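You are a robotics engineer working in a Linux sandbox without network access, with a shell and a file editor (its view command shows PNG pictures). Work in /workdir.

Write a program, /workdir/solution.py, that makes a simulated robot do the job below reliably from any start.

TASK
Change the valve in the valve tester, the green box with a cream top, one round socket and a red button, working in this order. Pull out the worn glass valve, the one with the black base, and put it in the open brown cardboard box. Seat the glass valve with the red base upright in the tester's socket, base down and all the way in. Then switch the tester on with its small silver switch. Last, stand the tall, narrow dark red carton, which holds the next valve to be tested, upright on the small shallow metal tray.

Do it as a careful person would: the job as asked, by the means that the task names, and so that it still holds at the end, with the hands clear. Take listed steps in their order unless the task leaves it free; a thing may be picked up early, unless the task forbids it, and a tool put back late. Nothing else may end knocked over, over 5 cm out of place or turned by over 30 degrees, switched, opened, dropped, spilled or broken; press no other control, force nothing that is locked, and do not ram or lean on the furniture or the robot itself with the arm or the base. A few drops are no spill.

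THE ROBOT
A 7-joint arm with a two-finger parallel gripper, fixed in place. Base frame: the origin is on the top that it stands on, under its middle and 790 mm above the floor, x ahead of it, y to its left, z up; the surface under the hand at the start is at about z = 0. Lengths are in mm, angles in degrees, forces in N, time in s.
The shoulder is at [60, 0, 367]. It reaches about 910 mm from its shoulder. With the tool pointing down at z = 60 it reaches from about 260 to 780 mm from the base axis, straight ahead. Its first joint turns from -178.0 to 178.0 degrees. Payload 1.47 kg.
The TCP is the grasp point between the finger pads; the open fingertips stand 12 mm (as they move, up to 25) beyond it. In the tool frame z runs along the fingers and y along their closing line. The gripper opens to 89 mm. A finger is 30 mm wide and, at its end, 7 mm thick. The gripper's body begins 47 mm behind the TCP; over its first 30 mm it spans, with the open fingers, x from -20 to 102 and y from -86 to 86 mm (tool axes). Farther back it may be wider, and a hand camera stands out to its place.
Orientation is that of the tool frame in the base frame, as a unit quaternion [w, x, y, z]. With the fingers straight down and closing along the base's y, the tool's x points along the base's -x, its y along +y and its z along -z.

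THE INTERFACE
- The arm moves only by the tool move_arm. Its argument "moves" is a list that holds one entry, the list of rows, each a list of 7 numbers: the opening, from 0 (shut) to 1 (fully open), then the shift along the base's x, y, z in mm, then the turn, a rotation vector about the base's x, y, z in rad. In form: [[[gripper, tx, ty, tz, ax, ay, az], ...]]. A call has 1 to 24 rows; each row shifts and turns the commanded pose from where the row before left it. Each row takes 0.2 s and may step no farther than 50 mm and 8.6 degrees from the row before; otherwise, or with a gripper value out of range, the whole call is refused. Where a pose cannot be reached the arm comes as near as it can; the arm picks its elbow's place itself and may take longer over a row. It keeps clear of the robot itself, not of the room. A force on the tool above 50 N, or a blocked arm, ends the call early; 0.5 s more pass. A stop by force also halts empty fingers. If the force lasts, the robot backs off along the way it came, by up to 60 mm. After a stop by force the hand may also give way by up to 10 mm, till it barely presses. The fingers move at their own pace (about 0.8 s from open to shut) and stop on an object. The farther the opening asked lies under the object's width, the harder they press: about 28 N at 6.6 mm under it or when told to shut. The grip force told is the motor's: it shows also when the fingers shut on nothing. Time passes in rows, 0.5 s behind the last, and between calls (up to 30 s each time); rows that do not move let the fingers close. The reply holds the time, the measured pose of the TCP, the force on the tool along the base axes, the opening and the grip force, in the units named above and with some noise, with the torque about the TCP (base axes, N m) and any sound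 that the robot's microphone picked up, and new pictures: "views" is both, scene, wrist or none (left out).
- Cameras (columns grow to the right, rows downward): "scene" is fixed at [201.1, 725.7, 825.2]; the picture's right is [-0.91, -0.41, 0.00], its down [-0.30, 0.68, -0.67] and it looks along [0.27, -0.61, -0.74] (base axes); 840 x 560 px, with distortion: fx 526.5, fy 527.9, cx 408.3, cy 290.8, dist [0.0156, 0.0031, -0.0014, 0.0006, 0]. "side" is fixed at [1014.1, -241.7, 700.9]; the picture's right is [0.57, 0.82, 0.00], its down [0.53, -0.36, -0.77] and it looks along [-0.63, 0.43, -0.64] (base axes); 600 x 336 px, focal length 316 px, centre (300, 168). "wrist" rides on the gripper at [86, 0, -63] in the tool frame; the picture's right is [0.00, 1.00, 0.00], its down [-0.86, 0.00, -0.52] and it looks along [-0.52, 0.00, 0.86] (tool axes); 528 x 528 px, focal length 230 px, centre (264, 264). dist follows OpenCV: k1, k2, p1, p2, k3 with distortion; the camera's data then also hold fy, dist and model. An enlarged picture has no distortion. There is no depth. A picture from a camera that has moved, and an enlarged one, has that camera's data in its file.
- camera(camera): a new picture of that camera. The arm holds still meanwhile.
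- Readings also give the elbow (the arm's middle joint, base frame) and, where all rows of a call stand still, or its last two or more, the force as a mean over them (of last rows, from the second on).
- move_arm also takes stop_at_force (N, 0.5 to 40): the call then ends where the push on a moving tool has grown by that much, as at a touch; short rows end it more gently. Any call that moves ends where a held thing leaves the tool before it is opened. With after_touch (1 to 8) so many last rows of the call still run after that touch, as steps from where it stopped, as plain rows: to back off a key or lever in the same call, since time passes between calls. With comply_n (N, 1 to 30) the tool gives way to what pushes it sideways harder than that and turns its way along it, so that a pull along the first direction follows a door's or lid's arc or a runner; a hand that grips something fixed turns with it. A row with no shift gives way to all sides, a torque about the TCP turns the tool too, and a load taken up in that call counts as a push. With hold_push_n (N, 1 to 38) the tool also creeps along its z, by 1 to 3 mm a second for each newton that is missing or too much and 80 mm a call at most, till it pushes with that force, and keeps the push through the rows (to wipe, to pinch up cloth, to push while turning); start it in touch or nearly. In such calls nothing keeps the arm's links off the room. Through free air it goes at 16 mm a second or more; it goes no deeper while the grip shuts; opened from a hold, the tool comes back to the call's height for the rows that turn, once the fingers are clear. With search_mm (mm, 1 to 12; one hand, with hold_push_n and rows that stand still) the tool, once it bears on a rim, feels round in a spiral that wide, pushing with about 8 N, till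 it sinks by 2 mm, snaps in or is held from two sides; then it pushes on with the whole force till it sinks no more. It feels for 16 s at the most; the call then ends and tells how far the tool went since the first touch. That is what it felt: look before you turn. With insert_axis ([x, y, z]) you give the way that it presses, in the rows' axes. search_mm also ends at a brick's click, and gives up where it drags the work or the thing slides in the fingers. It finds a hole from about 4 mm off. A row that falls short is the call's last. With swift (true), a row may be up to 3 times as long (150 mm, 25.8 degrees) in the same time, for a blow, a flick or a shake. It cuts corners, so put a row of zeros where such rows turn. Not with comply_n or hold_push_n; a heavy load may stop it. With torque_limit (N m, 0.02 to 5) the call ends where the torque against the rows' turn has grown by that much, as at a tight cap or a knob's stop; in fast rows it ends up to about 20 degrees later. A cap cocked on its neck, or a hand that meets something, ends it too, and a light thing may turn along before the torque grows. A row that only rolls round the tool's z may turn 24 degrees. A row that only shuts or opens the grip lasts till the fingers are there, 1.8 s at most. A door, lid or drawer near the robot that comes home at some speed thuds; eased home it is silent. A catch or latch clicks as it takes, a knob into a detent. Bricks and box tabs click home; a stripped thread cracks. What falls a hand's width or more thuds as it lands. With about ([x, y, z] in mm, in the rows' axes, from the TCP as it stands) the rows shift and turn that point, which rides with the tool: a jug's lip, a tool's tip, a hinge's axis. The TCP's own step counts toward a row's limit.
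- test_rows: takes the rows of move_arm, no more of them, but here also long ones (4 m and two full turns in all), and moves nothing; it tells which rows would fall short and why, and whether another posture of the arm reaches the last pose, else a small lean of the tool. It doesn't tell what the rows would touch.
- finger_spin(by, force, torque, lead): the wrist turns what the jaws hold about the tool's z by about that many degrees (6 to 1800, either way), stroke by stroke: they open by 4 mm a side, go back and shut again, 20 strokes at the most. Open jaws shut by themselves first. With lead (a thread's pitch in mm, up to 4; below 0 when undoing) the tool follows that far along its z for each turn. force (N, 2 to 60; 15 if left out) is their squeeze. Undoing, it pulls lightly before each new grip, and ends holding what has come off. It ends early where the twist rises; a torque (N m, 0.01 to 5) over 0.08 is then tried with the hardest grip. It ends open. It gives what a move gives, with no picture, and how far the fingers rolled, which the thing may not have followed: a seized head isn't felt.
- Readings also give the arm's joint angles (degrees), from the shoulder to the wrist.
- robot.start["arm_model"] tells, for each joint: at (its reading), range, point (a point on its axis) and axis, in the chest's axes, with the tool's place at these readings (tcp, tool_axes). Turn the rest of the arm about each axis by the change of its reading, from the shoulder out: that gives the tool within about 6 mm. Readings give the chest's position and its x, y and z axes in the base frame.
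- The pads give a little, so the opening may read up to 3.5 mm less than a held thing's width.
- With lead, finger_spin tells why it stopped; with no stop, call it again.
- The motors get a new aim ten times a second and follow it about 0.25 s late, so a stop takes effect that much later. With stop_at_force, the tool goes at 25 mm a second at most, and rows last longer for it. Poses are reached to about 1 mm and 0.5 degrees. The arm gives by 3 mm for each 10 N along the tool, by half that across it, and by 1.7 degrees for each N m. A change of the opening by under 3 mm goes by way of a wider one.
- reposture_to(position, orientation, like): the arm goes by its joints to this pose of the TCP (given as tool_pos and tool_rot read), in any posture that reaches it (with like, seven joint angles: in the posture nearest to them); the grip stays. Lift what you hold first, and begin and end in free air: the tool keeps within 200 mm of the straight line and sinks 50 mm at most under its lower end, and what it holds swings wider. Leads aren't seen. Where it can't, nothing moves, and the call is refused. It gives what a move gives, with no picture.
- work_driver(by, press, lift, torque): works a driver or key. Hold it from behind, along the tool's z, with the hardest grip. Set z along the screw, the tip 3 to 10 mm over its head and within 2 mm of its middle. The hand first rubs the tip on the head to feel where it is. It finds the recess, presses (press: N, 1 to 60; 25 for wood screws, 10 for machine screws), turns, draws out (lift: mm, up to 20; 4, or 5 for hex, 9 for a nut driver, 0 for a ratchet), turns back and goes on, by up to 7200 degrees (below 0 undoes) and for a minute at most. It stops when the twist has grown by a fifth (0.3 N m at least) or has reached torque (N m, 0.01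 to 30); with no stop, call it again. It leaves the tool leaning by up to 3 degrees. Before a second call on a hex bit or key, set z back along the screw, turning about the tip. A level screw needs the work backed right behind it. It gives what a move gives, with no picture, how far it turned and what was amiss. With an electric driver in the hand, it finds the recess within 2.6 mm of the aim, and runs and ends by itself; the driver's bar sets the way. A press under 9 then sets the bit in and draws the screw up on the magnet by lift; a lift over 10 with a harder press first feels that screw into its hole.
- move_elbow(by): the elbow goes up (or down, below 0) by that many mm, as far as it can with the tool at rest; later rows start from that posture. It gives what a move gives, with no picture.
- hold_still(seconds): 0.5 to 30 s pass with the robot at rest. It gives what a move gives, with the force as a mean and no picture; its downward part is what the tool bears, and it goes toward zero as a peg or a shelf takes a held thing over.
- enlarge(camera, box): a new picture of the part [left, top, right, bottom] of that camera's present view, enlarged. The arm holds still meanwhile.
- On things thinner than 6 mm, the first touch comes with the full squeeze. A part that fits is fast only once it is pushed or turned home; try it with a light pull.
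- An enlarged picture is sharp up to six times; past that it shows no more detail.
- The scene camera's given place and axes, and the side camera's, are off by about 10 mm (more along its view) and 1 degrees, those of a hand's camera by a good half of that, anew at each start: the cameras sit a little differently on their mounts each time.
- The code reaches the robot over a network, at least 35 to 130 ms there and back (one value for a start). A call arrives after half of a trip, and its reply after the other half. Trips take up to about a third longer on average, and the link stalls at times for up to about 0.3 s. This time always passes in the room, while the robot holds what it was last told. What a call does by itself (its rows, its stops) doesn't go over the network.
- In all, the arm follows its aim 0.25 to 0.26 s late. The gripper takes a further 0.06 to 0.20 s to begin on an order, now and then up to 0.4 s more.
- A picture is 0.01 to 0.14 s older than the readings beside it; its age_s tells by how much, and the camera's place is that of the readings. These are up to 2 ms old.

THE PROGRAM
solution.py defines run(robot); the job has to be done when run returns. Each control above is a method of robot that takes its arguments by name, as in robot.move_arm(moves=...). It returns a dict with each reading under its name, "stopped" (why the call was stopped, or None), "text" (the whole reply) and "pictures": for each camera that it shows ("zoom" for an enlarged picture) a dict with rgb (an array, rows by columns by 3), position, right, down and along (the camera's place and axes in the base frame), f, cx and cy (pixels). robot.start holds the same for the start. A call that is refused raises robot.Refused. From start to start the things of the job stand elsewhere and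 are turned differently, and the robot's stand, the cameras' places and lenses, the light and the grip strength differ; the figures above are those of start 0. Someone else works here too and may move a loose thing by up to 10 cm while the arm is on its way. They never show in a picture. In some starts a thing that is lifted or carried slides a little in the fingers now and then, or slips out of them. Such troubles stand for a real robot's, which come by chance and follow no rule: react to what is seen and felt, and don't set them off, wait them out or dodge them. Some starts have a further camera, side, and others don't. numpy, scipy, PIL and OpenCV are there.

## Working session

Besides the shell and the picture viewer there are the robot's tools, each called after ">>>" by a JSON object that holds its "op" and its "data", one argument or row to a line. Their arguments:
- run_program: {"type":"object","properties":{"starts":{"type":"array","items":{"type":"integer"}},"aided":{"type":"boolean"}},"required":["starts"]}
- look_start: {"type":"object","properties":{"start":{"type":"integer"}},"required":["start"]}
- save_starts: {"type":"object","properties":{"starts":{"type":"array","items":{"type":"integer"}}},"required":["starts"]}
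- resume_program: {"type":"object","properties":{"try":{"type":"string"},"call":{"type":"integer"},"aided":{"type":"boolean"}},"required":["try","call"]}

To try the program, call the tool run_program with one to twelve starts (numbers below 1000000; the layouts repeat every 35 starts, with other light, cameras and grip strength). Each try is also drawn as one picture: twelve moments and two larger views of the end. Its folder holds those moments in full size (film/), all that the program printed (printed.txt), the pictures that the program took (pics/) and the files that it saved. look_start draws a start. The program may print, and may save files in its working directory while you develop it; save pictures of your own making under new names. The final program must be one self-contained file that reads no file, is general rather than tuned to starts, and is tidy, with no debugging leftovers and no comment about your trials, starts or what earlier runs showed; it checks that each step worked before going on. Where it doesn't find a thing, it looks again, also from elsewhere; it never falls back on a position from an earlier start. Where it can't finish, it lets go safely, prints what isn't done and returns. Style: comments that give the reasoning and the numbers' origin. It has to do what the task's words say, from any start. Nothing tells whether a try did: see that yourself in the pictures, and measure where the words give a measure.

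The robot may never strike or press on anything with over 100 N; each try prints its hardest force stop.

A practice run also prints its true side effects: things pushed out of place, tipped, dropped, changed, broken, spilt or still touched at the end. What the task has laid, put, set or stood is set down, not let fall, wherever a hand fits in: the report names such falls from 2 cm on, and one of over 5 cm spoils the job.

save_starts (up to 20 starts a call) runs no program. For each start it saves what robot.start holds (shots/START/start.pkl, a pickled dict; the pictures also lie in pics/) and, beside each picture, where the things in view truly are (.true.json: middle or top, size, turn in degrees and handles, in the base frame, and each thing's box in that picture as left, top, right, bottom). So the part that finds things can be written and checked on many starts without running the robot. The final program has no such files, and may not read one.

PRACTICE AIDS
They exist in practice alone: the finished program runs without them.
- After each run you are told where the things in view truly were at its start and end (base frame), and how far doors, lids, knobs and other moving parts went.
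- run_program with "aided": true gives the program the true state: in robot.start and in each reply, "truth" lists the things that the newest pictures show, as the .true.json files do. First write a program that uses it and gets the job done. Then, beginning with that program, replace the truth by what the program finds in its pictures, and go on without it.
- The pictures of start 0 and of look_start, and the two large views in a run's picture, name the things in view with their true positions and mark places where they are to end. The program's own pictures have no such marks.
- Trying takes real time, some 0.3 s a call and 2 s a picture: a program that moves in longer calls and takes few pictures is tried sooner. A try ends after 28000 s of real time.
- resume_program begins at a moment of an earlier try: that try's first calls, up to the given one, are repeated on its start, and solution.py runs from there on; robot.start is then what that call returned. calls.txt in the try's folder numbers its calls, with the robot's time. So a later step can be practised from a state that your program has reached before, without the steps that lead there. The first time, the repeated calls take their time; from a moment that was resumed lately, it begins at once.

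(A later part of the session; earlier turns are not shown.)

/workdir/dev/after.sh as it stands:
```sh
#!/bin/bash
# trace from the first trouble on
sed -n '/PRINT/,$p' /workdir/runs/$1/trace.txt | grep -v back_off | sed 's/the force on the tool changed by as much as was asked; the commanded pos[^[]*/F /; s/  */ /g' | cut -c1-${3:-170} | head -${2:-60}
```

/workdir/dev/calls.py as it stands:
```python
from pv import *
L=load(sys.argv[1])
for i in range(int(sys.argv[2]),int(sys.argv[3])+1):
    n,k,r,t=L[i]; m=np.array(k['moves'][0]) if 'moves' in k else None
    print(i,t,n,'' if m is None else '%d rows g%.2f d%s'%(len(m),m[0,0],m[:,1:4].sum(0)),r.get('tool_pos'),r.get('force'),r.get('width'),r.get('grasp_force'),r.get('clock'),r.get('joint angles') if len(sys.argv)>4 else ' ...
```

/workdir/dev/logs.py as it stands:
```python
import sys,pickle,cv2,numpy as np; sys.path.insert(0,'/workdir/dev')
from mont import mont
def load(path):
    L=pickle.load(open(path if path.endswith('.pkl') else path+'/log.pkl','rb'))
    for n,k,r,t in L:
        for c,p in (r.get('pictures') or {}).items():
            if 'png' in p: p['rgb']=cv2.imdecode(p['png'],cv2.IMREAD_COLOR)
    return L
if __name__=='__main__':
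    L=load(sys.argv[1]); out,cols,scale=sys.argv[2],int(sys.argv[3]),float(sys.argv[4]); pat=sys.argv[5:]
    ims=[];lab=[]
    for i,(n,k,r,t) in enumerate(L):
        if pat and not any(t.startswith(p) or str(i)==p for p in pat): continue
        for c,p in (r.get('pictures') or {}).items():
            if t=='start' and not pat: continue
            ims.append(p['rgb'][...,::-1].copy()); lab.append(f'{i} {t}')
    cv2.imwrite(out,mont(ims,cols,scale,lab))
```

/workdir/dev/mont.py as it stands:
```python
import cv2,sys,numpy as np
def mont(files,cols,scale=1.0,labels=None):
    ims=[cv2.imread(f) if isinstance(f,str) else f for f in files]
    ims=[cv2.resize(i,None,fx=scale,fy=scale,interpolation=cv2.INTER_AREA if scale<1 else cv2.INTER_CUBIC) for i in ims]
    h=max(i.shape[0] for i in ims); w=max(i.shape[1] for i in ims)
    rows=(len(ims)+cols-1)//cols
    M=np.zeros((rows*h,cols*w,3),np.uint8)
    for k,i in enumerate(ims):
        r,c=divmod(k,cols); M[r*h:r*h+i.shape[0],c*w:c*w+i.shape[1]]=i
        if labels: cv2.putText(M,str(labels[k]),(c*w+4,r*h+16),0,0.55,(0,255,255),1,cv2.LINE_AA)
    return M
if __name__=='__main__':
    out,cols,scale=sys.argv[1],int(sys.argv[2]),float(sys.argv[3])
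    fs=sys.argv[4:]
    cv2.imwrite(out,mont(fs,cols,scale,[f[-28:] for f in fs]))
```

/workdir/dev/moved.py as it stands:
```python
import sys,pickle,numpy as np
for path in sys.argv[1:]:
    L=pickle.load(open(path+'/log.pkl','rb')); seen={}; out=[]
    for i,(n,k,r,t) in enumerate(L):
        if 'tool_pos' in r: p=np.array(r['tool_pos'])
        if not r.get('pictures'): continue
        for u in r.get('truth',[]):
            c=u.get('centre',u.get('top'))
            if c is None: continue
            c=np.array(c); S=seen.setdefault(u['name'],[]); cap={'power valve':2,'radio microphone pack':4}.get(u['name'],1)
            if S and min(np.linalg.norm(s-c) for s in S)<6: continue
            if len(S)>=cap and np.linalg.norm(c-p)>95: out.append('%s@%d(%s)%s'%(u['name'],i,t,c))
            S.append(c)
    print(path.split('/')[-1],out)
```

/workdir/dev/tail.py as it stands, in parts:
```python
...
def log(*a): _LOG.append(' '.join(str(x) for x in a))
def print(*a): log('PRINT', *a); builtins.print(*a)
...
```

```bash
cd /workdir && for r in 256 222 261; do echo == $r; dev/after.sh 026_start$r 400 190 | grep -v '^ fit 0.[0-3]' | head -48; done; python3 dev/moved.py runs/026_*
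```

```text
== 256
PRINT Trying again: the dark red carton slipped out of the fingers
 fit 0.73 Carton[633.4 163. 43.1] y-171 t106 err[ 2. -1.2 1.4] tt77
 fit 0.74 Carton[632. 164.8 41.1] y-143 t104 err[0.2 0.4 1. ] tt77
 fit 0.51 Carton[632.5 164. 28.2] y49 t74 err[ 0.6 0.6 12.2] tt77
 fit 0.54 Carton[632.5 164.3 28. ] y48 t74 err[ 0.7 0.7 11.9] tt77
 fit 0.63 Carton[633.6 163.1 43.1] y-170 t106 err[ 2.3 -1. 1. ] tt77
 fit 0.54 Carton[634.5 161.7 27.9] y60 t74 err[ 1.5 -0.4 12.1] tt77
 fit 0.51 Carton[634.5 161.6 28.3] y60 t74 err[ 1.5 -0.4 12.4] tt77
 fit 0.52 Carton[632.2 163.3 20.1] y48 t69 err[1.1 0.8 7.7] tt77
 fit 0.74 Carton[564.6 102.6 17.7] y-171 t74 err[ 2. -1.2 1.4] tt77
 fit 0.76 Carton[562.5 104. 18.9] y-143 t76 err[0.2 0.4 1. ] tt77
 fit 0.76 Carton[564. 102.4 18.8] y-173 t76 err[ 1.6 -1.3 1.6] tt77
 fit 0.76 Carton[564. 102.4 18.8] y-173 t76 err[ 1.6 -1.3 1.6] tt77
 fit 0.76 Carton[564. 102.4 18.9] y-173 t76 err[ 1.6 -1.3 1.6] tt77
 fit 0.53 Carton[568. 105.7 17.4] y-154 t62 err[ 2.1 -0.3 10.8] tt77
 fit 0.53 Carton[567.9 105.6 17.7] y-154 t62 err[ 2.1 -0.3 11. ] tt77
 fit 0.55 Carton[565. 103.4 18.3] y-168 t72 err[ 2.3 -1. 3.6] tt77
[124-123 t244 c7.5] recognise(Carton, Plan) -> Carton[564. 102.4 18.8] y-173 t76 err[ 1.6 -1.3 1.6] tt77 
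[128-127 t266 c0.2] plan_take(Carton[562.6 103.8 19. ] y-149 t77, Tray[665.6 130.4 0. ] y127 t0) -> (17.56, [614. 148.7 58.8 41.2 -25. ]) 
 fit 0.97 Carton[563. 103.6 19. ] y-149 t77 err[0.8 0.1 0.7] tt77
[129-129 t271 c0.1] confirm(Carton) -> [ 0.3 -0.2 0. ] 
[128-139 t285 c0.1] take(Carton, [614. 148.7 58.8 41.2 -25. ]) -> None 
 STOP 145 stopped in row 2: F [645.4, 118.3, 88.8] [0.4, -0.5, -0.3] 38.1
[142-146 t299 c0.0] lower([645.9 118. 78.1 32.1 52.4], Tray[665.6 130.4 0. ] y127 t0) -> False [-0.5 0.1 10.9] gap 31
 STOP 151 stopped in row 2: F [646.7, 118.8, 88.9] [0.0, -0.4, -0.2] 38.1
[149-152 t308 c0.0] lower([645.9 118. 78.1 32.1 52.4], Tray[665.6 130.4 0. ] y127 t0) -> False [-0.8 0.6 10.7] gap 31
 STOP 158 stopped in row 2: F [648.3, 119.4, 87.5] [-0.8, -1.0, 0.1] 38.1
[155-159 t318 c0.0] lower([648.4 119.6 78.1 32.1 52.4], Tray[665.6 130.4 0. ] y127 t0) -> False [0.1 0.1 9.9] gap 28
 STOP 163 stopped in row 3: F [642.5, 117.0, 84.8] [-0.9, 0.2, -0.4] 38.1
[162-164 t327 c0.0] lower([643.3 116.4 78.1 32.1 52.4], Tray[665.6 130.4 0. ] y127 t0) -> True [-0.6 0.8 6.8] gap 32
 fit 0.45 Carton[666.5 126.7 2. ] y-150 t0 err[17.5 5.7 17.5] tt76
[167-167 t331 c0.1] confirm(Carton) -> ! 
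[140-167 t331 c2.8] put(Tray[665.6 130.4 0. ] y127 t0) -> ! 
PRINT Trying again: the dark red carton is no longer where it was
 fit 0.96 Carton[688.8 144.5 21.3] y35 t77 err[ 0.2 -0.1 0.3] tt76
 fit 0.96 Carton[688.9 144.5 21.3] y35 t77 err[ 0.2 -0.1 0.2] tt76
 fit 0.96 Carton[688.9 144.5 21.3] y35 t77 err[ 0.2 -0.1 0.3] tt76
 fit 0.76 Carton[691.2 141.4 22.2] y78 t77 err[ 2.3 -2.9 1.1] tt76
 fit 0.74 Carton[691.2 141.4 22.2] y78 t77 err[ 2.3 -2.9 1.1] tt76
 fit 0.77 Carton[691.2 141.4 22.2] y78 t77 err[ 2.3 -2.9 1.1] tt76
 fit 0.70 Carton[691.3 141.2 21.4] y77 t76 err[ 2.3 -2.8 0.7] tt76
 fit 0.46 Carton[688.1 138.3 13.6] y44 t50 err[ 6.5 1.7 12.4] tt76
 fit 0.93 Carton[689.1 144.5 20.4] y35 t76 err[ 0.5 0. -0.1] tt76
 fit 0.96 Carton[609.5 97.2 43.3] y35 t103 err[ 0.2 -0.1 0.3] tt76
 fit 0.96 Carton[609.5 97.2 43.3] y35 t103 err[ 0.2 -0.1 0.3] tt76
 fit 0.96 Carton[609.5 97.2 43. ] y35 t103 err[ 0.2 -0.1 0.2] tt76
 fit 0.50 Carton[612.9 97.5 16. ] y-162 t68 err[ 1.6 -0.7 1.7] tt76
 fit 0.50 Carton[612.9 97.5 15.7] y-162 t68 err[ 1.7 -0.8 1.3] tt76
== 222
PRINT Trying again: the valve with the black base slipped out of the fingers
 fit 0.59 WornValve[418.6 417.7 6. ] y0 t0 err[-0.4 -0.3 -0.5] tt0
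[59-58 t144 c1.5] recognise(WornValve, Plan) -> WornValve[418.6 417.7 6. ] y0 t0 err[-0.4 -0.3 -0.5] tt0 
[59-58 t144 c0.7] plan_take(WornValve[418.6 417.7 6. ] y0 t0, Box[391.3 466.9 0. ] y51 t0) -> (15.77, [418.6 417.7 59. -40.7 10. ]) 
[60-61 t157 c0.2] confirm(WornValve) -> ! 
[59-61 t157 c0.2] take(WornValve, [418.6 417.7 59. -40.7 10. ]) -> ! 
PRINT Trying again: the valve with the black base is no longer where it was
[73-72 t174 c0.6] recognise(WornValve, Plan) -> None 
[79-78 t188 c0.2] recognise(WornValve, Plan) -> None 
[89-88 t204 c0.7] recognise(WornValve, Plan) -> None 
[99-98 t224 c0.5] recognise(WornValve, Plan) -> None 
[105-104 t244 c2.8] recognise(WornValve, Plan) -> None 
[115-114 t262 c0.2] recognise(WornValve, Plan) -> None 
[125-124 t285 c0.7] recognise(WornValve, Plan) -> None 
[135-134 t306 c0.6] recognise(WornValve, Plan) -> None 
[145-144 t328 c1.0] recognise(WornValve, Plan) -> None 
[155-154 t347 c0.4] recognise(WornValve, Plan) -> None 
 fit 0.40 WornValve[380.7 -80.1 0. ] y0 t0 err[ 15.7 -287.1 -0.5] tt0
[165-164 t370 c5.4] recognise(WornValve, Plan) -> None 
[175-174 t396 c0.3] recognise(WornValve, Plan) -> None 
PRINT Giving up: the valve with the black base isn't found
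PRINT Not done: putting the worn valve in the box; seating the new valve; switching the tester on; standing the carton on the tray
real 932 clock 404
== 261
PRINT Trying again: the valve with the black base slipped out of the fingers
 fit 0.71 WornValve[686.2 -51.7 60. ] y0 t0 err[ 0.2 -0.7 -0.5] tt0
[57-56 t128 c0.7] recognise(WornValve, Plan) -> WornValve[689.1 -48.9 60. ] y0 t0 err[ 3.1 2.1 -0.5] tt0 
[57-56 t128 c3.3] plan_take(WornValve[689.1 -48.9 60. ] y0 t0, Box[364.9 320.8 0. ] y55 t0) -> (6.45, [689.1 -48.9 122. -4.5 10. ]) 
 fit 0.64 WornValve[685.5 -51.4 60. ] y0 t0 err[-0.5 -0.4 -0.5] tt0
[58-59 t140 c0.1] confirm(WornValve) -> [-3.5 -2.5 0. ] 
[57-68 t152 c0.1] take(WornValve, [689.1 -48.9 122. -4.5 10. ]) -> None 
 fit 0.96 Box[364.7 321.2 0. ] y55 t0 err[3.7 0.2 0. ] tt0
[70-70 t160 c0.1] confirm(Box) -> [-0.2 0.4 0. ] 
 STOP 74 stopped in row 12: the force on the tool changed by as much as was asked; the commanded po [361.9, 315.0, 69.0] [0.2, -0.4, 0.5] 28.3
[72-75 t169 c0.0] lower([361.2 316.3 69.1 46.4 9.7], Box[364.7 321.2 0. ] y55 t0) -> True [ 0.6 -1.2 -0.1] gap 20
[69-78 t173 c3.0] put(Box[364.9 320.8 0. ] y55 t0) -> True 
[79-78 t173 c0.6] plan_take(RedValve[533. 40.2 0. ] y0 t0, Tester[700.4 -49.5 0. ] y-135 t0) -> (8.80, [533. 40.2 53. -65.2 10. ]) 
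 fit 0.88 RedValve[532.2 42.2 0. ] y0 t0 err[ 0.2 0.2 -0.5] tt0
[80-81 t183 c0.1] confirm(RedValve) -> [-0.8 2. 0. ] 
 fit 0.92 RedValve[532.2 42.4 0. ] y0 t0 err[ 0.2 0.4 -0.5] tt0
[86-87 t190 c0.1] confirm(RedValve) -> [-0.1 0.2 0. ] 
[79-94 t198 c4.4] take(RedValve, [533. 40.2 53. -65.2 10. ]) -> None 
 fit 0.94 Tester[700.4 -49.2 0. ] y-135 t0 err[-0.2 -0.1 1. ] ttNone
[96-96 t201 c0.1] confirm(Tester) -> [-0. 0.3 0. ] 
 grip first 0.91 best 0.92 RedValve[695.6 -87.2 134.1] y142 t0 err[-0.2 0.6 -0.4] tt0
[97-98 t202 c1.7] check_grip() -> None RedValve[696.1 -87.3 134.8] y142 t0 err[0.1 0.6 0.3] tt0
 STOP 102 stopped in row 4: F [696.7, -87.8, 117.0] [-0.3, 0.3, 1.0] 27.7
[100-103 t211 c0.0] lower([696.8 -88.1 117. -37.9 10.1], Tester[700.4 -49.2 0. ] y-135 t0) -> True [-0.8 0.8 0.2] gap 15
 fit 0.86 RedValve[696.1 -87.6 64. ] y142 t0 err[ 0.1 -0.6 -0.5] tt0
[106-107 t215 c0.1] confirm(RedValve) -> [-0.8 0.5 0. ] 
[95-107 t215 c2.0] put(Tester[700.4 -49.5 0. ] y-135 t0) -> True 
 fit 0.98 Tester[700.2 -49. 0. ] y-135 t0 err[-0.4 0.2 1. ] ttNone
[109-109 t220 c0.1] confirm(Tester) -> [-0.2 0.2 0. ] 
 SOUND 117 ['heard: click']
 display 0.30
[108-122 t240 c1.7] switch_on(0) -> True 
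[123-122 t240 c0.2] plan_take(Carton[532.5 136.7 0. ] y39 t0, Tray[627. 102.6 0. ] y123 t0) -> (2.43, [532.5 136.7 67. 39.2 0. ]) 
 fit 0.97 Carton[532.4 137. 0. ] y39 t0 err[ 0.4 0. -0.5] tt0
[124-124 t243 c0.1] confirm(Carton) -> [-0. 0.3 0. ] 
 fit 0.87 Carton[532.1 136.5 0. ] y39 t0 err[ 0.1 -0.5 -0.5] tt0
[130-130 t252 c0.1] confirm(Carton) -> [-0.3 -0.5 0. ] 
[123-136 t258 c0.2] take(Carton, [532.5 136.7 67. 39.2 0. ]) -> None 
[138-138 t261 c0.1] confirm(Tray) -> ! 
[137-138 t261 c0.2] put(Tray[627. 102.6 0. ] y123 t0) -> ! 
PRINT Trying again: the metal tray is no longer where it was
 fit 0.90 Tray[616.4 163.8 0. ] y124 t0 err[-0.6 -0.2 0. ] tt0
 fit 0.52 Tray[821.7 73.2 0. ] y135 t0 err[204.7 -90.8 0. ] tt0
[150-149 t275 c3.7] recognise(Tray, Plan) -> Tray[616.4 163.8 0. ] y124 t0 err[-0.6 -0.2 0. ] tt0 
 fit 0.86 Tray[617.1 164.1 0. ] y124 t0 err[0.1 0.1 0. ] tt0
[151-151 t287 c0.1] confirm(Tray) -> [0.6 0.3 0. ] 
 grip first 0.86 best 0.90 Carton[615.7 164.2 92.2] y-144 t0 err[-0.4 -0.5 -0.3] tt0
[152-152 t288 c1.6] check_grip() -> None Carton[615.7 164.1 92.2] y-144 t0 err[-0.7 -0.8 -0.3] tt0
026_start212 ['power valve@52(put)[354. 412.  47.]', 'power valve@74(look_at)[608.  96.  24.]']
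026_start217 ['power valve@53(put)[493. 489.  47.]', 'valve tester power switch@94(look_at)[760.  60.  72.]', 'boxed power valve@116(look_at)[444. 319.  19.]', 'boxed power valve@153(look_at)[638. 159.  19.]', 'boxed power valve@188(confirm_Carton)[563. 213.  50.]']
026_start222 ['power valve@50(look_at)[419. 418.  47.]']
026_start245 ['power valve@53(put)[408. 445.  47.]', 'power valve@76(look_at)[585.  19.  15.]', 'power valve@111(look_at)[559. 240.  15.]', 'valve tester power switch@196(look_at)[760.  60.  72.]', 'boxed power valve@217(confirm_Carton)[690. 160.  50.]']
026_start248 ['power valve@57(put)[593. 640.  47.]', 'power valve@81(look_at)[529.  17.  41.]', 'valve tester power switch@133(look_at)[760.  60.  72.]', 'boxed power valve@159(confirm_Carton)[643. 147.  50.]']
026_start251 ['power valve@53(put)[541. 536.  47.]', 'valve tester power switch@94(look_at)[760.  60.  72.]', 'boxed power valve@116(look_at)[495. 275.  48.]', 'boxed power valve@153(confirm_Carton)[609.  91.  50.]']
026_start256 ['power valve@53(put)[400. 436.  47.]', 'valve tester power switch@94(look_at)[760.  60.  72.]', 'boxed power valve@115(look_at)[597. 134.  29.]', 'boxed power valve@167(confirm_Carton)[649. 121.  32.]']
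026_start261 ['power valve@48(look_at)[686. -51. 101.]', 'power valve@78(put)[361. 315.  47.]', 'valve tester power switch@122(look_at)[725.  25.  72.]', 'parts tray@138(confirm_Tray)[617. 164.   7.]', 'boxed power valve@159(confirm_Carton)[617. 165.  50.]']
```

```bash
cd /workdir && dev/after.sh 026_start256 900 190 | grep -v '^ fit' | sed -n 18,50p; python3 dev/calls.py runs/026_start256 160 215 | cut -c1-170; python3 - <<'EOF'
import pickle
L=pickle.load(open('/workdir/runs/026_start261/log.pkl','rb'))
for i,(n,k,r,t) in enumerate(L):
    if r.get('pictures') and i>100:
        print(i,t,r['clock'],[u['centre'] for u in r.get('truth',[]) if u['name']=='parts tray'])
L=pickle.load(open('/workdir/runs/026_start256/log.pkl','rb'))
for i,(n,k,r,t) in enumerate(L):
    if 'out of reach' in r.get('text','') : print(i,r['text'][:700]); break
EOF
```

```text
[187-186 t375 c0.4] plan_take(Carton[688.9 144.7 21.3] y34 t76, Tray[665.6 130.4 0. ] y127 t0) -> (23.26, [622.1 104.9 51.7 30.8 48. ]) 
[188-188 t379 c0.1] confirm(Carton) -> [-0.1 -0.2 0. ] 
[187-196 t391 c0.2] take(Carton, [622.1 104.9 51.7 30.8 48. ]) -> None 
[198-198 t400 c0.1] confirm(Tray) -> ! 
[197-198 t400 c3.8] put(Tray[665.6 130.4 0. ] y127 t0) -> ! 
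PRINT Trying again: the metal tray is no longer where it was
[210-209 t418 c2.3] recognise(Tray, Plan) -> Tray[669.7 133.1 0. ] y125 t0 err[-0.3 0.1 0. ] tt0 
[210-210 t429 c0.1] put(Tray[669.7 133.1 0. ] y125 t0) -> ! 
PRINT Trying again: the arm can't reach a pose on its way
[211-211 t431 c0.1] put(Tray[669.7 133.1 0. ] y125 t0) -> ! 
PRINT Trying again: the arm can't reach a pose on its way
[212-212 t432 c0.1] put(Tray[669.7 133.1 0. ] y125 t0) -> ! 
PRINT Trying again: the arm can't reach a pose on its way
[213-213 t433 c0.1] put(Tray[669.7 133.1 0. ] y125 t0) -> ! 
PRINT Trying again: the arm can't reach a pose on its way
[214-214 t434 c0.1] put(Tray[669.7 133.1 0. ] y125 t0) -> ! 
PRINT Trying again: the arm can't reach a pose on its way
[215-215 t435 c0.1] put(Tray[669.7 133.1 0. ] y125 t0) -> ! 
PRINT Trying again: the arm can't reach a pose on its way
[216-216 t436 c0.1] put(Tray[669.7 133.1 0. ] y125 t0) -> ! 
PRINT Trying again: the arm can't reach a pose on its way
[217-217 t437 c0.1] put(Tray[669.7 133.1 0. ] y125 t0) -> ! 
PRINT Trying again: the arm can't reach a pose on its way
[218-218 t438 c0.1] put(Tray[669.7 133.1 0. ] y125 t0) -> ! 
PRINT Trying again: the arm can't reach a pose on its way
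[219-219 t440 c0.1] put(Tray[669.7 133.1 0. ] y125 t0) -> ! 
PRINT Trying again: the arm can't reach a pose on its way
[220-220 t441 c0.1] put(Tray[669.7 133.1 0. ] y125 t0) -> ! 
PRINT Trying again: the arm can't reach a pose on its way
[221-221 t442 c0.1] put(Bench[649.1 120.8 0. ] y12 t0) -> ! 
PRINT Trying again: the arm can't reach a pose on its way
[223-223 t444 c0.1] put(Bench[649.1 120.8 0. ] y12 t0) -> ! 
PRINT Trying again: the arm can't reach a pose on its way
160 put move_arm 5 rows g0.00 d[ 0.1  0.2 80.6] [646.7, 119.5, 168.6] [-0.2, 0.5, 0.4] 38.1 27.4 320.0  
161 put move_arm 3 rows g0.00 d[-5.1 -3.2  0. ] [642.3, 116.0, 169.3] [-0.8, 0.0, -0.1] 38.1 27.6 321.2  
162 lower move_arm 7 rows g0.00 d[  0.   0. -70.] [642.9, 116.2, 98.7] [0.4, -0.7, -0.6] 38.1 27.8 324.6  
163 lower move_arm 4 rows g0.00 d[  0.   0. -40.] [642.5, 117.0, 84.8] [-0.9, 0.2, -0.4] 38.1 27.6 326.1  stopped in row 3: the force on the tool 
164 lower move_arm 2 rows g0.00 d[0. 0. 0.] [642.7, 117.2, 84.9] [0.0, -0.8, -0.2] 38.1 27.1 327.0  
165 put move_arm 1 rows g0.65 d[0. 0. 0.] [642.7, 117.2, 84.8] [-0.7, -0.8, -0.2] 58.1 0.0 328.2  
166 put move_arm 5 rows g0.65 d[ 0.8 -0.6 83.3] [642.9, 115.3, 169.0] [0.9, -0.2, -0.2] 58.1 0.0 329.8  
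167 confirm_Carton move_arm 2 rows g0.65 d[0. 0. 0.] [643.2, 115.3, 168.8] [0.0, 0.8, 0.1] 58.1 0.0 330.7  
168 back_off move_arm 1 rows g0.65 d[ 0.   0.  16.9] [643.5, 115.9, 184.7] [0.3, 0.1, 0.6] 58.1 0.0 331.6  
169 back_off move_arm 1 rows g1.00 d[0. 0. 0.] [643.6, 115.7, 184.8] [-0.3, -0.8, -0.7] 88.9 0.1 332.8  
170 look_at move_arm 10 rows g1.00 d[-205.5 -156.1  165. ] [437.6, -39.6, 349.3] [0.2, 0.2, 0.0] 88.9 0.0 339.0  
171 look_at move_arm 2 rows g1.00 d[0. 0. 0.] [438.0, -40.4, 350.2] [-0.3, 1.0, -0.4] 88.9 0.0 339.9  
172 look_at reposture_to  [437.5, -39.7, 349.6] [-0.4, -0.3, -1.0] 88.9 0.1 341.7  
173 look_at move_arm 8 rows g1.00 d[ 147.2  150.4 -149.6] [586.0, 110.4, 198.9] [-0.1, 0.6, 0.0] 88.9 0.0 343.9  
174 look_at move_arm 2 rows g1.00 d[0. 0. 0.] [585.9, 109.9, 198.9] [0.4, 0.1, -0.1] 88.9 0.0 344.8  
175 look_at move_arm 4 rows g1.00 d[-18.2  70.4   0. ] [566.7, 179.7, 200.6] [0.5, -0.2, -1.1] 88.9 0.0 346.2  
176 look_at move_arm 2 rows g1.00 d[0. 0. 0.] [566.7, 179.4, 200.4] [0.1, -0.4, -0.3] 88.9 0.1 347.2  
177 look_at move_arm 5 rows g1.00 d[-36.6 -38.6   0. ] [530.1, 141.7, 201.9] [-0.1, 0.8, -0.9] 88.9 0.1 349.1  
178 look_at move_arm 2 rows g1.00 d[0. 0. 0.] [530.2, 141.4, 201.7] [0.3, 0.2, -0.2] 88.9 0.1 350.1  
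179 look_at move_arm 4 rows g1.00 d[ 17.6 -83.4   0. ] [547.9, 57.2, 200.3] [0.0, -0.1, -0.5] 88.9 0.0 351.8  
180 look_at move_arm 2 rows g1.00 d[0. 0. 0.] [547.9, 57.3, 200.5] [0.5, 0.0, 0.0] 88.9 0.0 352.8  
181 look_at move_arm 5 rows g1.00 d[ 49.1 -20.3   0. ] [596.2, 37.3, 201.6] [-0.7, -0.4, -0.9] 88.9 0.1 355.1  
182 look_at move_arm 2 rows g1.00 d[0. 0. 0.] [596.0, 37.5, 201.6] [-0.1, -0.2, 0.0] 88.9 0.1 356.0  
183 look_at move_arm 5 rows g1.00 d[ 39.6 -32.2 -25. ] [636.1, 6.0, 176.5] [0.0, 0.0, -0.2] 88.9 0.1 371.0  
184 look_at move_arm 2 rows g1.00 d[0. 0. 0.] [636.6, 5.5, 176.5] [1.6, 0.3, 0.1] 88.9 0.1 372.0  
185 look_at move_arm 8 rows g1.00 d[-103.5  202.1   25. ] [530.9, 209.1, 202.1] [-0.2, -0.2, 0.9] 88.9 0.1 374.2  
186 look_at move_arm 2 rows g1.00 d[0. 0. 0.] [531.1, 208.7, 201.8] [0.4, -0.1, 0.2] 88.9 0.0 375.2  
187 take_Carton move_arm 7 rows g1.00 d[  89.5 -103.9  -78.3] [622.1, 103.8, 122.3] [-0.5, -0.1, 0.5] 88.9 0.1 378.4  
188 confirm_Carton move_arm 2 rows g1.00 d[0. 0. 0.] [622.1, 103.8, 122.6] [0.9, -0.3, -0.3] 88.9 0.1 379.4  
189 take_Carton move_arm 1 rows g0.59 d[0. 0. 0.] [622.1, 103.8, 122.6] [-0.8, -0.1, -0.5] 52.1 0.0 380.6  
190 take_Carton move_arm 1 rows g0.59 d[-0.1 -0.2  0. ] [622.9, 104.5, 122.6] [0.7, 0.4, -0.4] 52.1 0.1 381.4  
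191 take_Carton move_arm 2 rows g0.59 d[-1.   0.1 -0.9] [621.8, 104.3, 122.1] [-0.6, -0.2, 0.5] 52.1 0.0 382.4  
192 take_Carton move_arm 7 rows g0.59 d[  0.   0. -70.] [620.6, 104.3, 51.0] [0.1, -0.6, 0.2] 52.1 0.1 385.7  
193 take_Carton move_arm 2 rows g0.59 d[1.3 0.3 0.7] [621.8, 104.5, 51.8] [-0.3, 0.7, -1.3] 52.1 0.0 386.7  
194 take_Carton move_arm 1 rows g0.00 d[0. 0. 0.] [621.8, 104.5, 51.9] [1.1, 0.0, -0.1] 38.1 27.5 388.4  
195 take_Carton move_arm 2 rows g0.00 d[0. 0. 0.] [621.8, 104.5, 51.8] [0.4, 0.7, 0.3] 38.1 27.3 389.3  
196 take_Carton move_arm 6 rows g0.00 d[ 0.  0. 70.] [621.4, 105.6, 121.0] [0.1, -0.4, -0.9] 38.1 27.6 391.1  
197 put move_arm 20 rows g0.00 d[37.6 35.4 53.3] [660.3, 140.1, 175.9] [0.2, 0.7, -0.9] 38.1 28.1 399.3  
198 confirm_Tray move_arm 2 rows g0.00 d[0. 0. 0.] [660.3, 139.8, 175.9] [0.6, -0.1, -0.7] 38.1 28.0 400.3  
199 back_off move_arm 1 rows g0.00 d[ 0.  0. 10.] [660.8, 140.2, 185.2] [-0.2, -0.3, 0.3] 38.1 28.1 401.1  
200 look_at move_arm 19 rows g0.00 d[-72.2 -27.9  15. ] [587.9, 113.3, 201.0] [0.8, 0.3, -1.2] 38.1 27.3 405.6  
201 look_at move_arm 2 rows g0.00 d[0. 0. 0.] [588.1, 113.3, 200.9] [0.6, -0.4, -1.2] 38.1 28.0 406.5  
202 look_at move_arm 5 rows g0.00 d[-18.3  70.4   0. ] [569.2, 184.7, 201.1] [-1.3, -0.1, -0.3] 38.1 27.5 408.1  
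203 look_at move_arm 2 rows g0.00 d[0. 0. 0.] [569.2, 184.4, 201.1] [-0.1, 0.5, -0.4] 38.1 28.3 409.1  
204 look_at move_arm 5 rows g0.00 d[-36.6 -38.7   0. ] [533.5, 145.9, 199.1] [0.6, -0.9, 0.2] 38.1 28.3 411.3  
205 look_at move_arm 2 rows g0.00 d[0. 0. 0.] [533.6, 145.7, 199.1] [0.0, 0.0, -0.2] 38.1 27.5 412.2  
206 look_at move_arm 7 rows g0.00 d[ 17.7 -83.4   0. ] [550.7, 61.1, 201.7] [0.2, 0.7, -0.9] 38.1 28.3 414.3  
207 look_at move_arm 2 rows g0.00 d[0. 0. 0.] [550.6, 61.6, 202.0] [-0.7, -0.5, 0.4] 38.1 27.5 415.2  
208 look_at move_arm 5 rows g0.00 d[ 49.1 -20.2   0. ] [601.9, 40.8, 200.5] [-0.9, -0.2, -0.6] 38.1 28.1 417.3  
209 look_at move_arm 2 rows g0.00 d[0. 0. 0.] [601.4, 41.0, 200.3] [0.6, 0.9, -0.3] 38.1 28.0 418.2  
210 put move_arm 21 rows g0.00 d[ 63.5  83.7 -25. ] [616.6, 62.9, 194.4] [0.2, 0.4, -1.1] 38.1 27.7 428.7  
211 put move_arm 17 rows g0.00 d[ 46.1  61.1 -19.4] [615.0, 64.1, 194.0] [-0.6, 0.6, -0.5] 38.1 27.9 430.6  
212 put move_arm 17 rows g0.00 d[ 47.7  59.9 -19. ] [615.7, 65.1, 194.1] [1.2, 0.6, -0.9] 38.1 28.2 431.7  
213 put move_arm 17 rows g0.00 d[ 47.   58.9 -19.1] [615.3, 64.6, 193.8] [-0.1, -0.9, -0.5] 38.1 27.5 432.8  
214 put move_arm 17 rows g0.00 d[ 47.4  59.4 -18.8] [615.2, 64.8, 194.4] [0.7, -0.2, -0.8] 38.1 27.8 433.9  
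215 put move_arm 17 rows g0.00 d[ 47.5  59.2 -19.4] [615.2, 64.7, 194.3] [0.6, -0.1, -0.4] 38.1 28.0 435.1  Traceback (most recent call last):
  File "<stdin>", line 5, in <module>
KeyError: 'clock'
```

```bash
cd /workdir && python3 - <<'EOF'
import pickle
L=pickle.load(open('/workdir/runs/026_start261/log.pkl','rb'))
for i,(n,k,r,t) in enumerate(L):
    if r.get('pictures') and i>100:
        print(i,t,r.get('clock'),[u['centre'] for u in r.get('truth',[]) if u['name']=='parts tray'])
L=pickle.load(open('/workdir/runs/026_start256/log.pkl','rb'))
for i,(n,k,r,t) in enumerate(L):
    if 'out of reach' in r.get('text','') : print(i,r['text'][:700]); break
for i in list(range(136,143))+list(range(194,228)):
    r=L[i][2]; print(i,L[i][3],r['tool_pos'],r['joint angles'],r['elbow'])
EOF
ls runs/026_start256/film; grep -l "can't reach" runs/*/printed.txt
```

```text
107 confirm_RedValve None [[628.0, 102.0, 7.0]]
109 confirm_Tester 220.3 [[628.0, 102.0, 7.0]]
122 look_at 239.5 [[628.0, 102.0, 7.0]]
124 confirm_Carton 243.2 [[628.0, 102.0, 7.0]]
130 confirm_Carton 251.6 [[628.0, 102.0, 7.0]]
138 confirm_Tray 261.0 [[617.0, 164.0, 7.0]]
141 look_at 265.1 [[617.0, 164.0, 7.0]]
143 look_at 267.6 [[617.0, 164.0, 7.0]]
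145 look_at 270.2 [[617.0, 164.0, 7.0]]
147 look_at 272.7 [[617.0, 164.0, 7.0]]
149 look_at 275.4 [[617.0, 164.0, 7.0]]
151 confirm_Tray 286.7 [[617.0, 164.0, 7.0]]
152 check_grip 287.7 [[617.0, 164.0, 7.0]]
159 confirm_Carton 300.6 [[617.0, 164.0, 7.0]]
210 clock: 428.7
tool_pos: [616.6, 62.9, 194.4]
tool_rot: [0.025, 0.967, -0.237, 0.095]
force: [0.2, 0.4, -1.1]
ft_torque: [0.02, 0.02, 0.01]
width: 38.1
grasp_force: 27.7
joint angles: [42.3, 88.5, -101.6, 74.2, -87.6, -90.2, 175.7]
elbow: [310.9, 158.2, 386.8]
out of reach, approached as far as the arm can: row 6 (row 6: joint 7 at its end (1 is at the shoulder); short by 2.0 mm and 3.0 degrees)
joints allow a turn about the tool's z of: [0.0, -350.0]
chest position: [-0.1, 0.0, 367.1]
chest axes: [[1.0, 0.0, 0.0], [0.0, 1.0, 0.0], [0.0, 0.0, 1.0]]
136 take_Carton [614.8, 148.7, 58.6] [41.1, 67.9, -38.1, 66.9, 25.5, 77.7, -35.1] [295.8, 161.9, 439.7]
137 take_Carton [614.8, 149.1, 58.8] [41.2, 67.9, -38.1, 66.9, 25.5, 77.7, -35.1] [296.4, 161.8, 439.2]
138 take_Carton [614.8, 149.1, 58.8] [41.2, 67.9, -38.1, 66.9, 25.5, 77.7, -35.1] [296.4, 161.8, 439.2]
139 take_Carton [613.6, 147.9, 129.4] [43.2, 61.1, -41.4, 68.5, 23.9, 83.5, -36.2] [287.7, 162.0, 473.4]
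140 put [646.3, 118.7, 168.4] [34.3, 28.8, -26.9, 121.1, 128.7, 32.6, -136.2] [224.3, 84.9, 604.5]
141 put [646.2, 118.2, 168.2] [34.3, 28.8, -26.9, 121.1, 128.6, 32.5, -136.1] [224.3, 84.9, 604.5]
142 lower [645.2, 118.0, 97.4] [33.0, 39.7, -26.1, 118.5, 137.4, 39.4, -142.6] [258.0, 101.2, 561.9]
194 take_Carton [621.8, 104.5, 51.9] [-14.2, 54.2, 13.4, 125.6, -27.8, -41.4, -12.7] [324.5, -53.3, 499.4]
195 take_Carton [621.8, 104.5, 51.8] [-14.2, 54.2, 13.4, 125.6, -27.8, -41.4, -12.7] [324.5, -53.3, 499.4]
196 take_Carton [621.4, 105.6, 121.0] [-17.7, 41.5, 16.8, 131.8, -30.4, -35.3, -7.8] [284.8, -55.5, 551.4]
197 put [660.3, 140.1, 175.9] [-7.7, 42.1, 37.3, 94.5, -62.4, 62.4, -64.1] [288.4, 1.3, 556.7]
198 confirm_Tray [660.3, 139.8, 175.9] [-7.8, 42.2, 37.4, 94.4, -62.3, 62.4, -64.0] [288.4, 1.3, 556.7]
199 back_off [660.8, 140.2, 185.2] [-7.9, 41.4, 37.8, 94.2, -61.5, 63.1, -64.9] [285.5, -0.1, 559.7]
200 look_at [587.9, 113.3, 201.0] [-17.0, 15.2, 25.5, 133.7, -31.1, 7.5, 23.8] [183.9, -14.4, 639.3]
201 look_at [588.1, 113.3, 200.9] [-17.0, 15.2, 25.5, 133.7, -31.0, 7.5, 23.6] [183.9, -14.4, 639.3]
202 look_at [569.2, 184.7, 201.1] [-12.4, 16.1, 29.5, 131.8, -30.0, 11.6, 22.7] [188.1, 0.3, 635.7]
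203 look_at [569.2, 184.4, 201.1] [-12.4, 16.0, 29.5, 131.8, -30.0, 11.6, 22.7] [188.1, 0.3, 635.7]
204 look_at [533.5, 145.9, 199.1] [68.2, 21.7, -63.4, 146.5, -51.3, -27.5, 52.3] [154.6, 104.0, 629.6]
205 look_at [533.6, 145.7, 199.1] [68.1, 21.7, -63.3, 146.5, -51.4, -27.5, 52.3] [151.7, 102.6, 628.6]
206 look_at [550.7, 61.1, 201.7] [59.0, 21.3, -64.4, 146.7, -52.1, -27.5, 52.6] [167.7, 84.6, 631.0]
207 look_at [550.6, 61.6, 202.0] [59.0, 21.2, -64.4, 146.7, -52.1, -27.3, 52.6] [164.3, 82.3, 631.1]
208 look_at [601.9, 40.8, 200.5] [39.1, 38.5, -53.4, 102.5, -123.5, -38.9, 133.2] [249.7, 97.1, 576.0]
209 look_at [601.4, 41.0, 200.3] [39.2, 38.5, -53.4, 102.6, -123.5, -38.9, 133.1] [249.7, 97.1, 576.0]
210 put [616.6, 62.9, 194.4] [42.3, 88.5, -101.6, 74.2, -87.6, -90.2, 175.7] [310.9, 158.2, 386.8]
211 put [615.0, 64.1, 194.0] [42.8, 88.6, -101.6, 74.9, -87.6, -90.2, 175.5] [309.5, 161.2, 387.4]
212 put [615.7, 65.1, 194.1] [42.9, 86.9, -99.4, 74.8, -89.4, -88.8, 175.4] [309.0, 160.9, 394.9]
213 put [615.3, 64.6, 193.8] [42.6, 87.0, -99.5, 74.1, -89.7, -89.0, 175.8] [310.5, 159.7, 393.9]
214 put [615.2, 64.8, 194.4] [43.1, 85.3, -97.4, 75.0, -91.5, -87.3, 175.3] [307.1, 161.7, 399.4]
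215 put [615.2, 64.7, 194.3] [43.1, 85.3, -97.4, 75.0, -91.5, -87.3, 175.3] [307.1, 161.7, 399.4]
216 put [614.6, 65.3, 194.1] [43.1, 85.4, -97.5, 74.5, -91.8, -87.5, 175.1] [308.6, 158.6, 395.5]
217 put [614.5, 65.5, 194.0] [43.3, 84.4, -96.2, 74.6, -93.1, -86.5, 175.2] [305.1, 162.9, 401.8]
218 put [614.7, 65.3, 193.7] [43.0, 86.9, -99.3, 75.1, -89.5, -88.8, 175.3] [308.7, 163.9, 390.7]
219 put [614.7, 65.4, 193.6] [43.1, 86.8, -99.2, 75.1, -89.5, -88.7, 175.3] [308.7, 163.9, 390.7]
220 put [615.1, 65.5, 193.8] [42.9, 85.9, -98.1, 74.3, -91.1, -87.9, 175.8] [310.4, 162.0, 396.9]
221 put [613.0, 99.1, 184.0] [33.4, 85.3, -94.1, 53.0, -90.9, -94.8, 175.5] [332.7, 115.7, 397.0]
222 back_off [612.8, 99.1, 184.7] [33.3, 85.3, -94.1, 53.0, -91.0, -94.9, 175.5] [332.7, 115.7, 397.0]
223 put [611.3, 102.1, 184.4] [32.7, 85.3, -93.9, 51.0, -91.2, -95.5, 175.7] [336.9, 113.3, 395.6]
224 back_off [611.5, 101.9, 184.5] [32.7, 85.3, -93.9, 51.1, -91.2, -95.4, 175.7] [336.9, 113.3, 395.6]
225  [611.5, 101.3, 94.7] [33.5, 88.7, -82.4, 53.5, -95.6, -84.1, 174.7] [332.7, 117.0, 367.3]
226  [611.5, 101.3, 94.8] [33.5, 88.7, -82.4, 53.5, -95.6, -84.1, 174.7] [332.7, 117.0, 367.3]
227 back_off [610.4, 102.5, 185.5] [33.5, 82.3, -88.1, 52.3, -97.1, -92.5, 175.4] [331.8, 117.0, 403.5]
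00_0s.png
01_17s.png
02_55s.png
03_102s.png
04_127s.png
05_152s.png
06_192s.png
07_229s.png
08_273s.png
09_325s.png
10_391s.png
11_456s.png
runs/026_start256/printed.txt
```

```bash
cd /workdir && python3 - <<'EOF'
import pickle,glob,numpy as np,os
for d in sorted(glob.glob('runs/*')):
    if not os.path.exists(d+'/log.pkl') or not os.path.exists(d+'/printed.txt'): continue
    try: L=pickle.load(open(d+'/log.pkl','rb'))
    except Exception: continue
    for i in range(1,len(L)):
        n,k,r,t=L[i][:4]; p=L[i-1][2]
        if n=='move_arm' and k['moves'][0][0][0]==0 and p.get('width',0)>20 and p.get('grasp_force',0)>10 and r['width']<p['width']-8:
            rows=np.array(k['moves'][0])
            print(d[5:],i,t,'w%.0f'%p['width'],'from',np.round(p['tool_pos']),'to',np.round(r['tool_pos']),'planned',np.round(rows[:,1:4].sum(0)),len(rows),(r.get('stopped') or '')[:60],[L[j][3] for j in range(i-3,i)])
EOF
```

```text
Traceback (most recent call last):
  File "<stdin>", line 7, in <module>
ValueError: not enough values to unpack (expected 4, got 2)
```

```bash
cd /workdir && python3 dev/calls.py runs/026_start222 46 74 | cut -c1-120 | grep -v ' 2 rows g1.00 d\[0. 0. 0.\]' ; python3 dev/logs.py runs/026_start222 tmp/m222.png 4 0.8 50 52 54 56 58 61 64 66 68 70 72 2>&1 | tail -3
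```

```text
46  move_arm 1 rows g0.00 d[0. 0. 0.] [421.7, 427.3, 189.3] [0.4, 0.3, -0.5] 0.1 20.2 124.8  
47 back_off hold_still  [421.7, 427.3, 189.3] [-0.5, -0.1, 1.1] 0.1 19.6 127.4  
48 back_off move_arm 1 rows g1.00 d[0. 0. 0.] [421.6, 427.3, 189.2] [0.1, 0.0, -0.4] 88.8 0.1 129.2  
49 look_at move_arm 7 rows g1.00 d[-52.  -60.4   9.9] [370.6, 366.3, 201.1] [-0.1, -0.2, 0.6] 88.8 0.0 131.3  
51 look_at move_arm 4 rows g1.00 d[-57.3  44.    0. ] [310.2, 409.3, 199.8] [0.9, 0.4, 0.2] 88.8 0.0 133.8  
53 look_at move_arm 5 rows g1.00 d[ -6.2 -53.2  40. ] [304.9, 356.7, 240.9] [0.2, 0.0, 0.2] 88.8 0.1 137.2  
55 look_at move_arm 5 rows g1.00 d[ 64.8 -54.8 -40. ] [371.1, 301.3, 200.0] [-0.3, 0.0, -0.4] 88.8 0.2 139.9  
57 look_at move_arm 5 rows g1.00 d[51.6 14.7  0. ] [424.1, 317.3, 199.4] [0.0, -0.1, -0.4] 88.8 0.1 142.6  
59 take_WornValve move_arm 14 rows g1.00 d[ -4.2 100.7 -71. ] [416.8, 417.5, 128.6] [0.1, 0.8, -0.3] 88.8 0.1 155.7  
61 confirm_WornValve enlarge  None None None None None  
62 back_off move_arm 3 rows g1.00 d[ 0.  0. 56.] [418.4, 417.1, 184.1] [-0.3, 0.3, 0.6] 88.8 0.1 158.2  
63 look_at move_arm 15 rows g1.00 d[-51.4 -58.8  15. ] [366.1, 358.8, 201.3] [-0.4, -0.3, 0.4] 88.8 0.0 161.9  
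65 look_at move_arm 4 rows g1.00 d[-57.   44.2   0. ] [307.1, 401.2, 201.9] [0.6, -0.4, 0.5] 88.8 0.0 164.5  
67 look_at move_arm 5 rows g1.00 d[ -6.5 -53.1  40. ] [300.7, 347.2, 241.3] [0.0, 0.2, 0.3] 88.8 0.0 167.2  
69 look_at move_arm 5 rows g1.00 d[ 64.4 -55.1 -40. ] [368.3, 293.4, 202.4] [-0.1, -0.8, -0.5] 88.8 0.1 169.9  
71 look_at move_arm 5 rows g1.00 d[51.6 14.5  0. ] [417.3, 308.2, 202.4] [0.3, -1.2, -0.5] 88.8 0.0 172.6  
73 look_at move_arm 6 rows g1.00 d[-127.6  -76.1    0. ] [291.2, 234.1, 200.7] [-0.4, -0.3, -0.3] 88.8 0.0 181.1  
```

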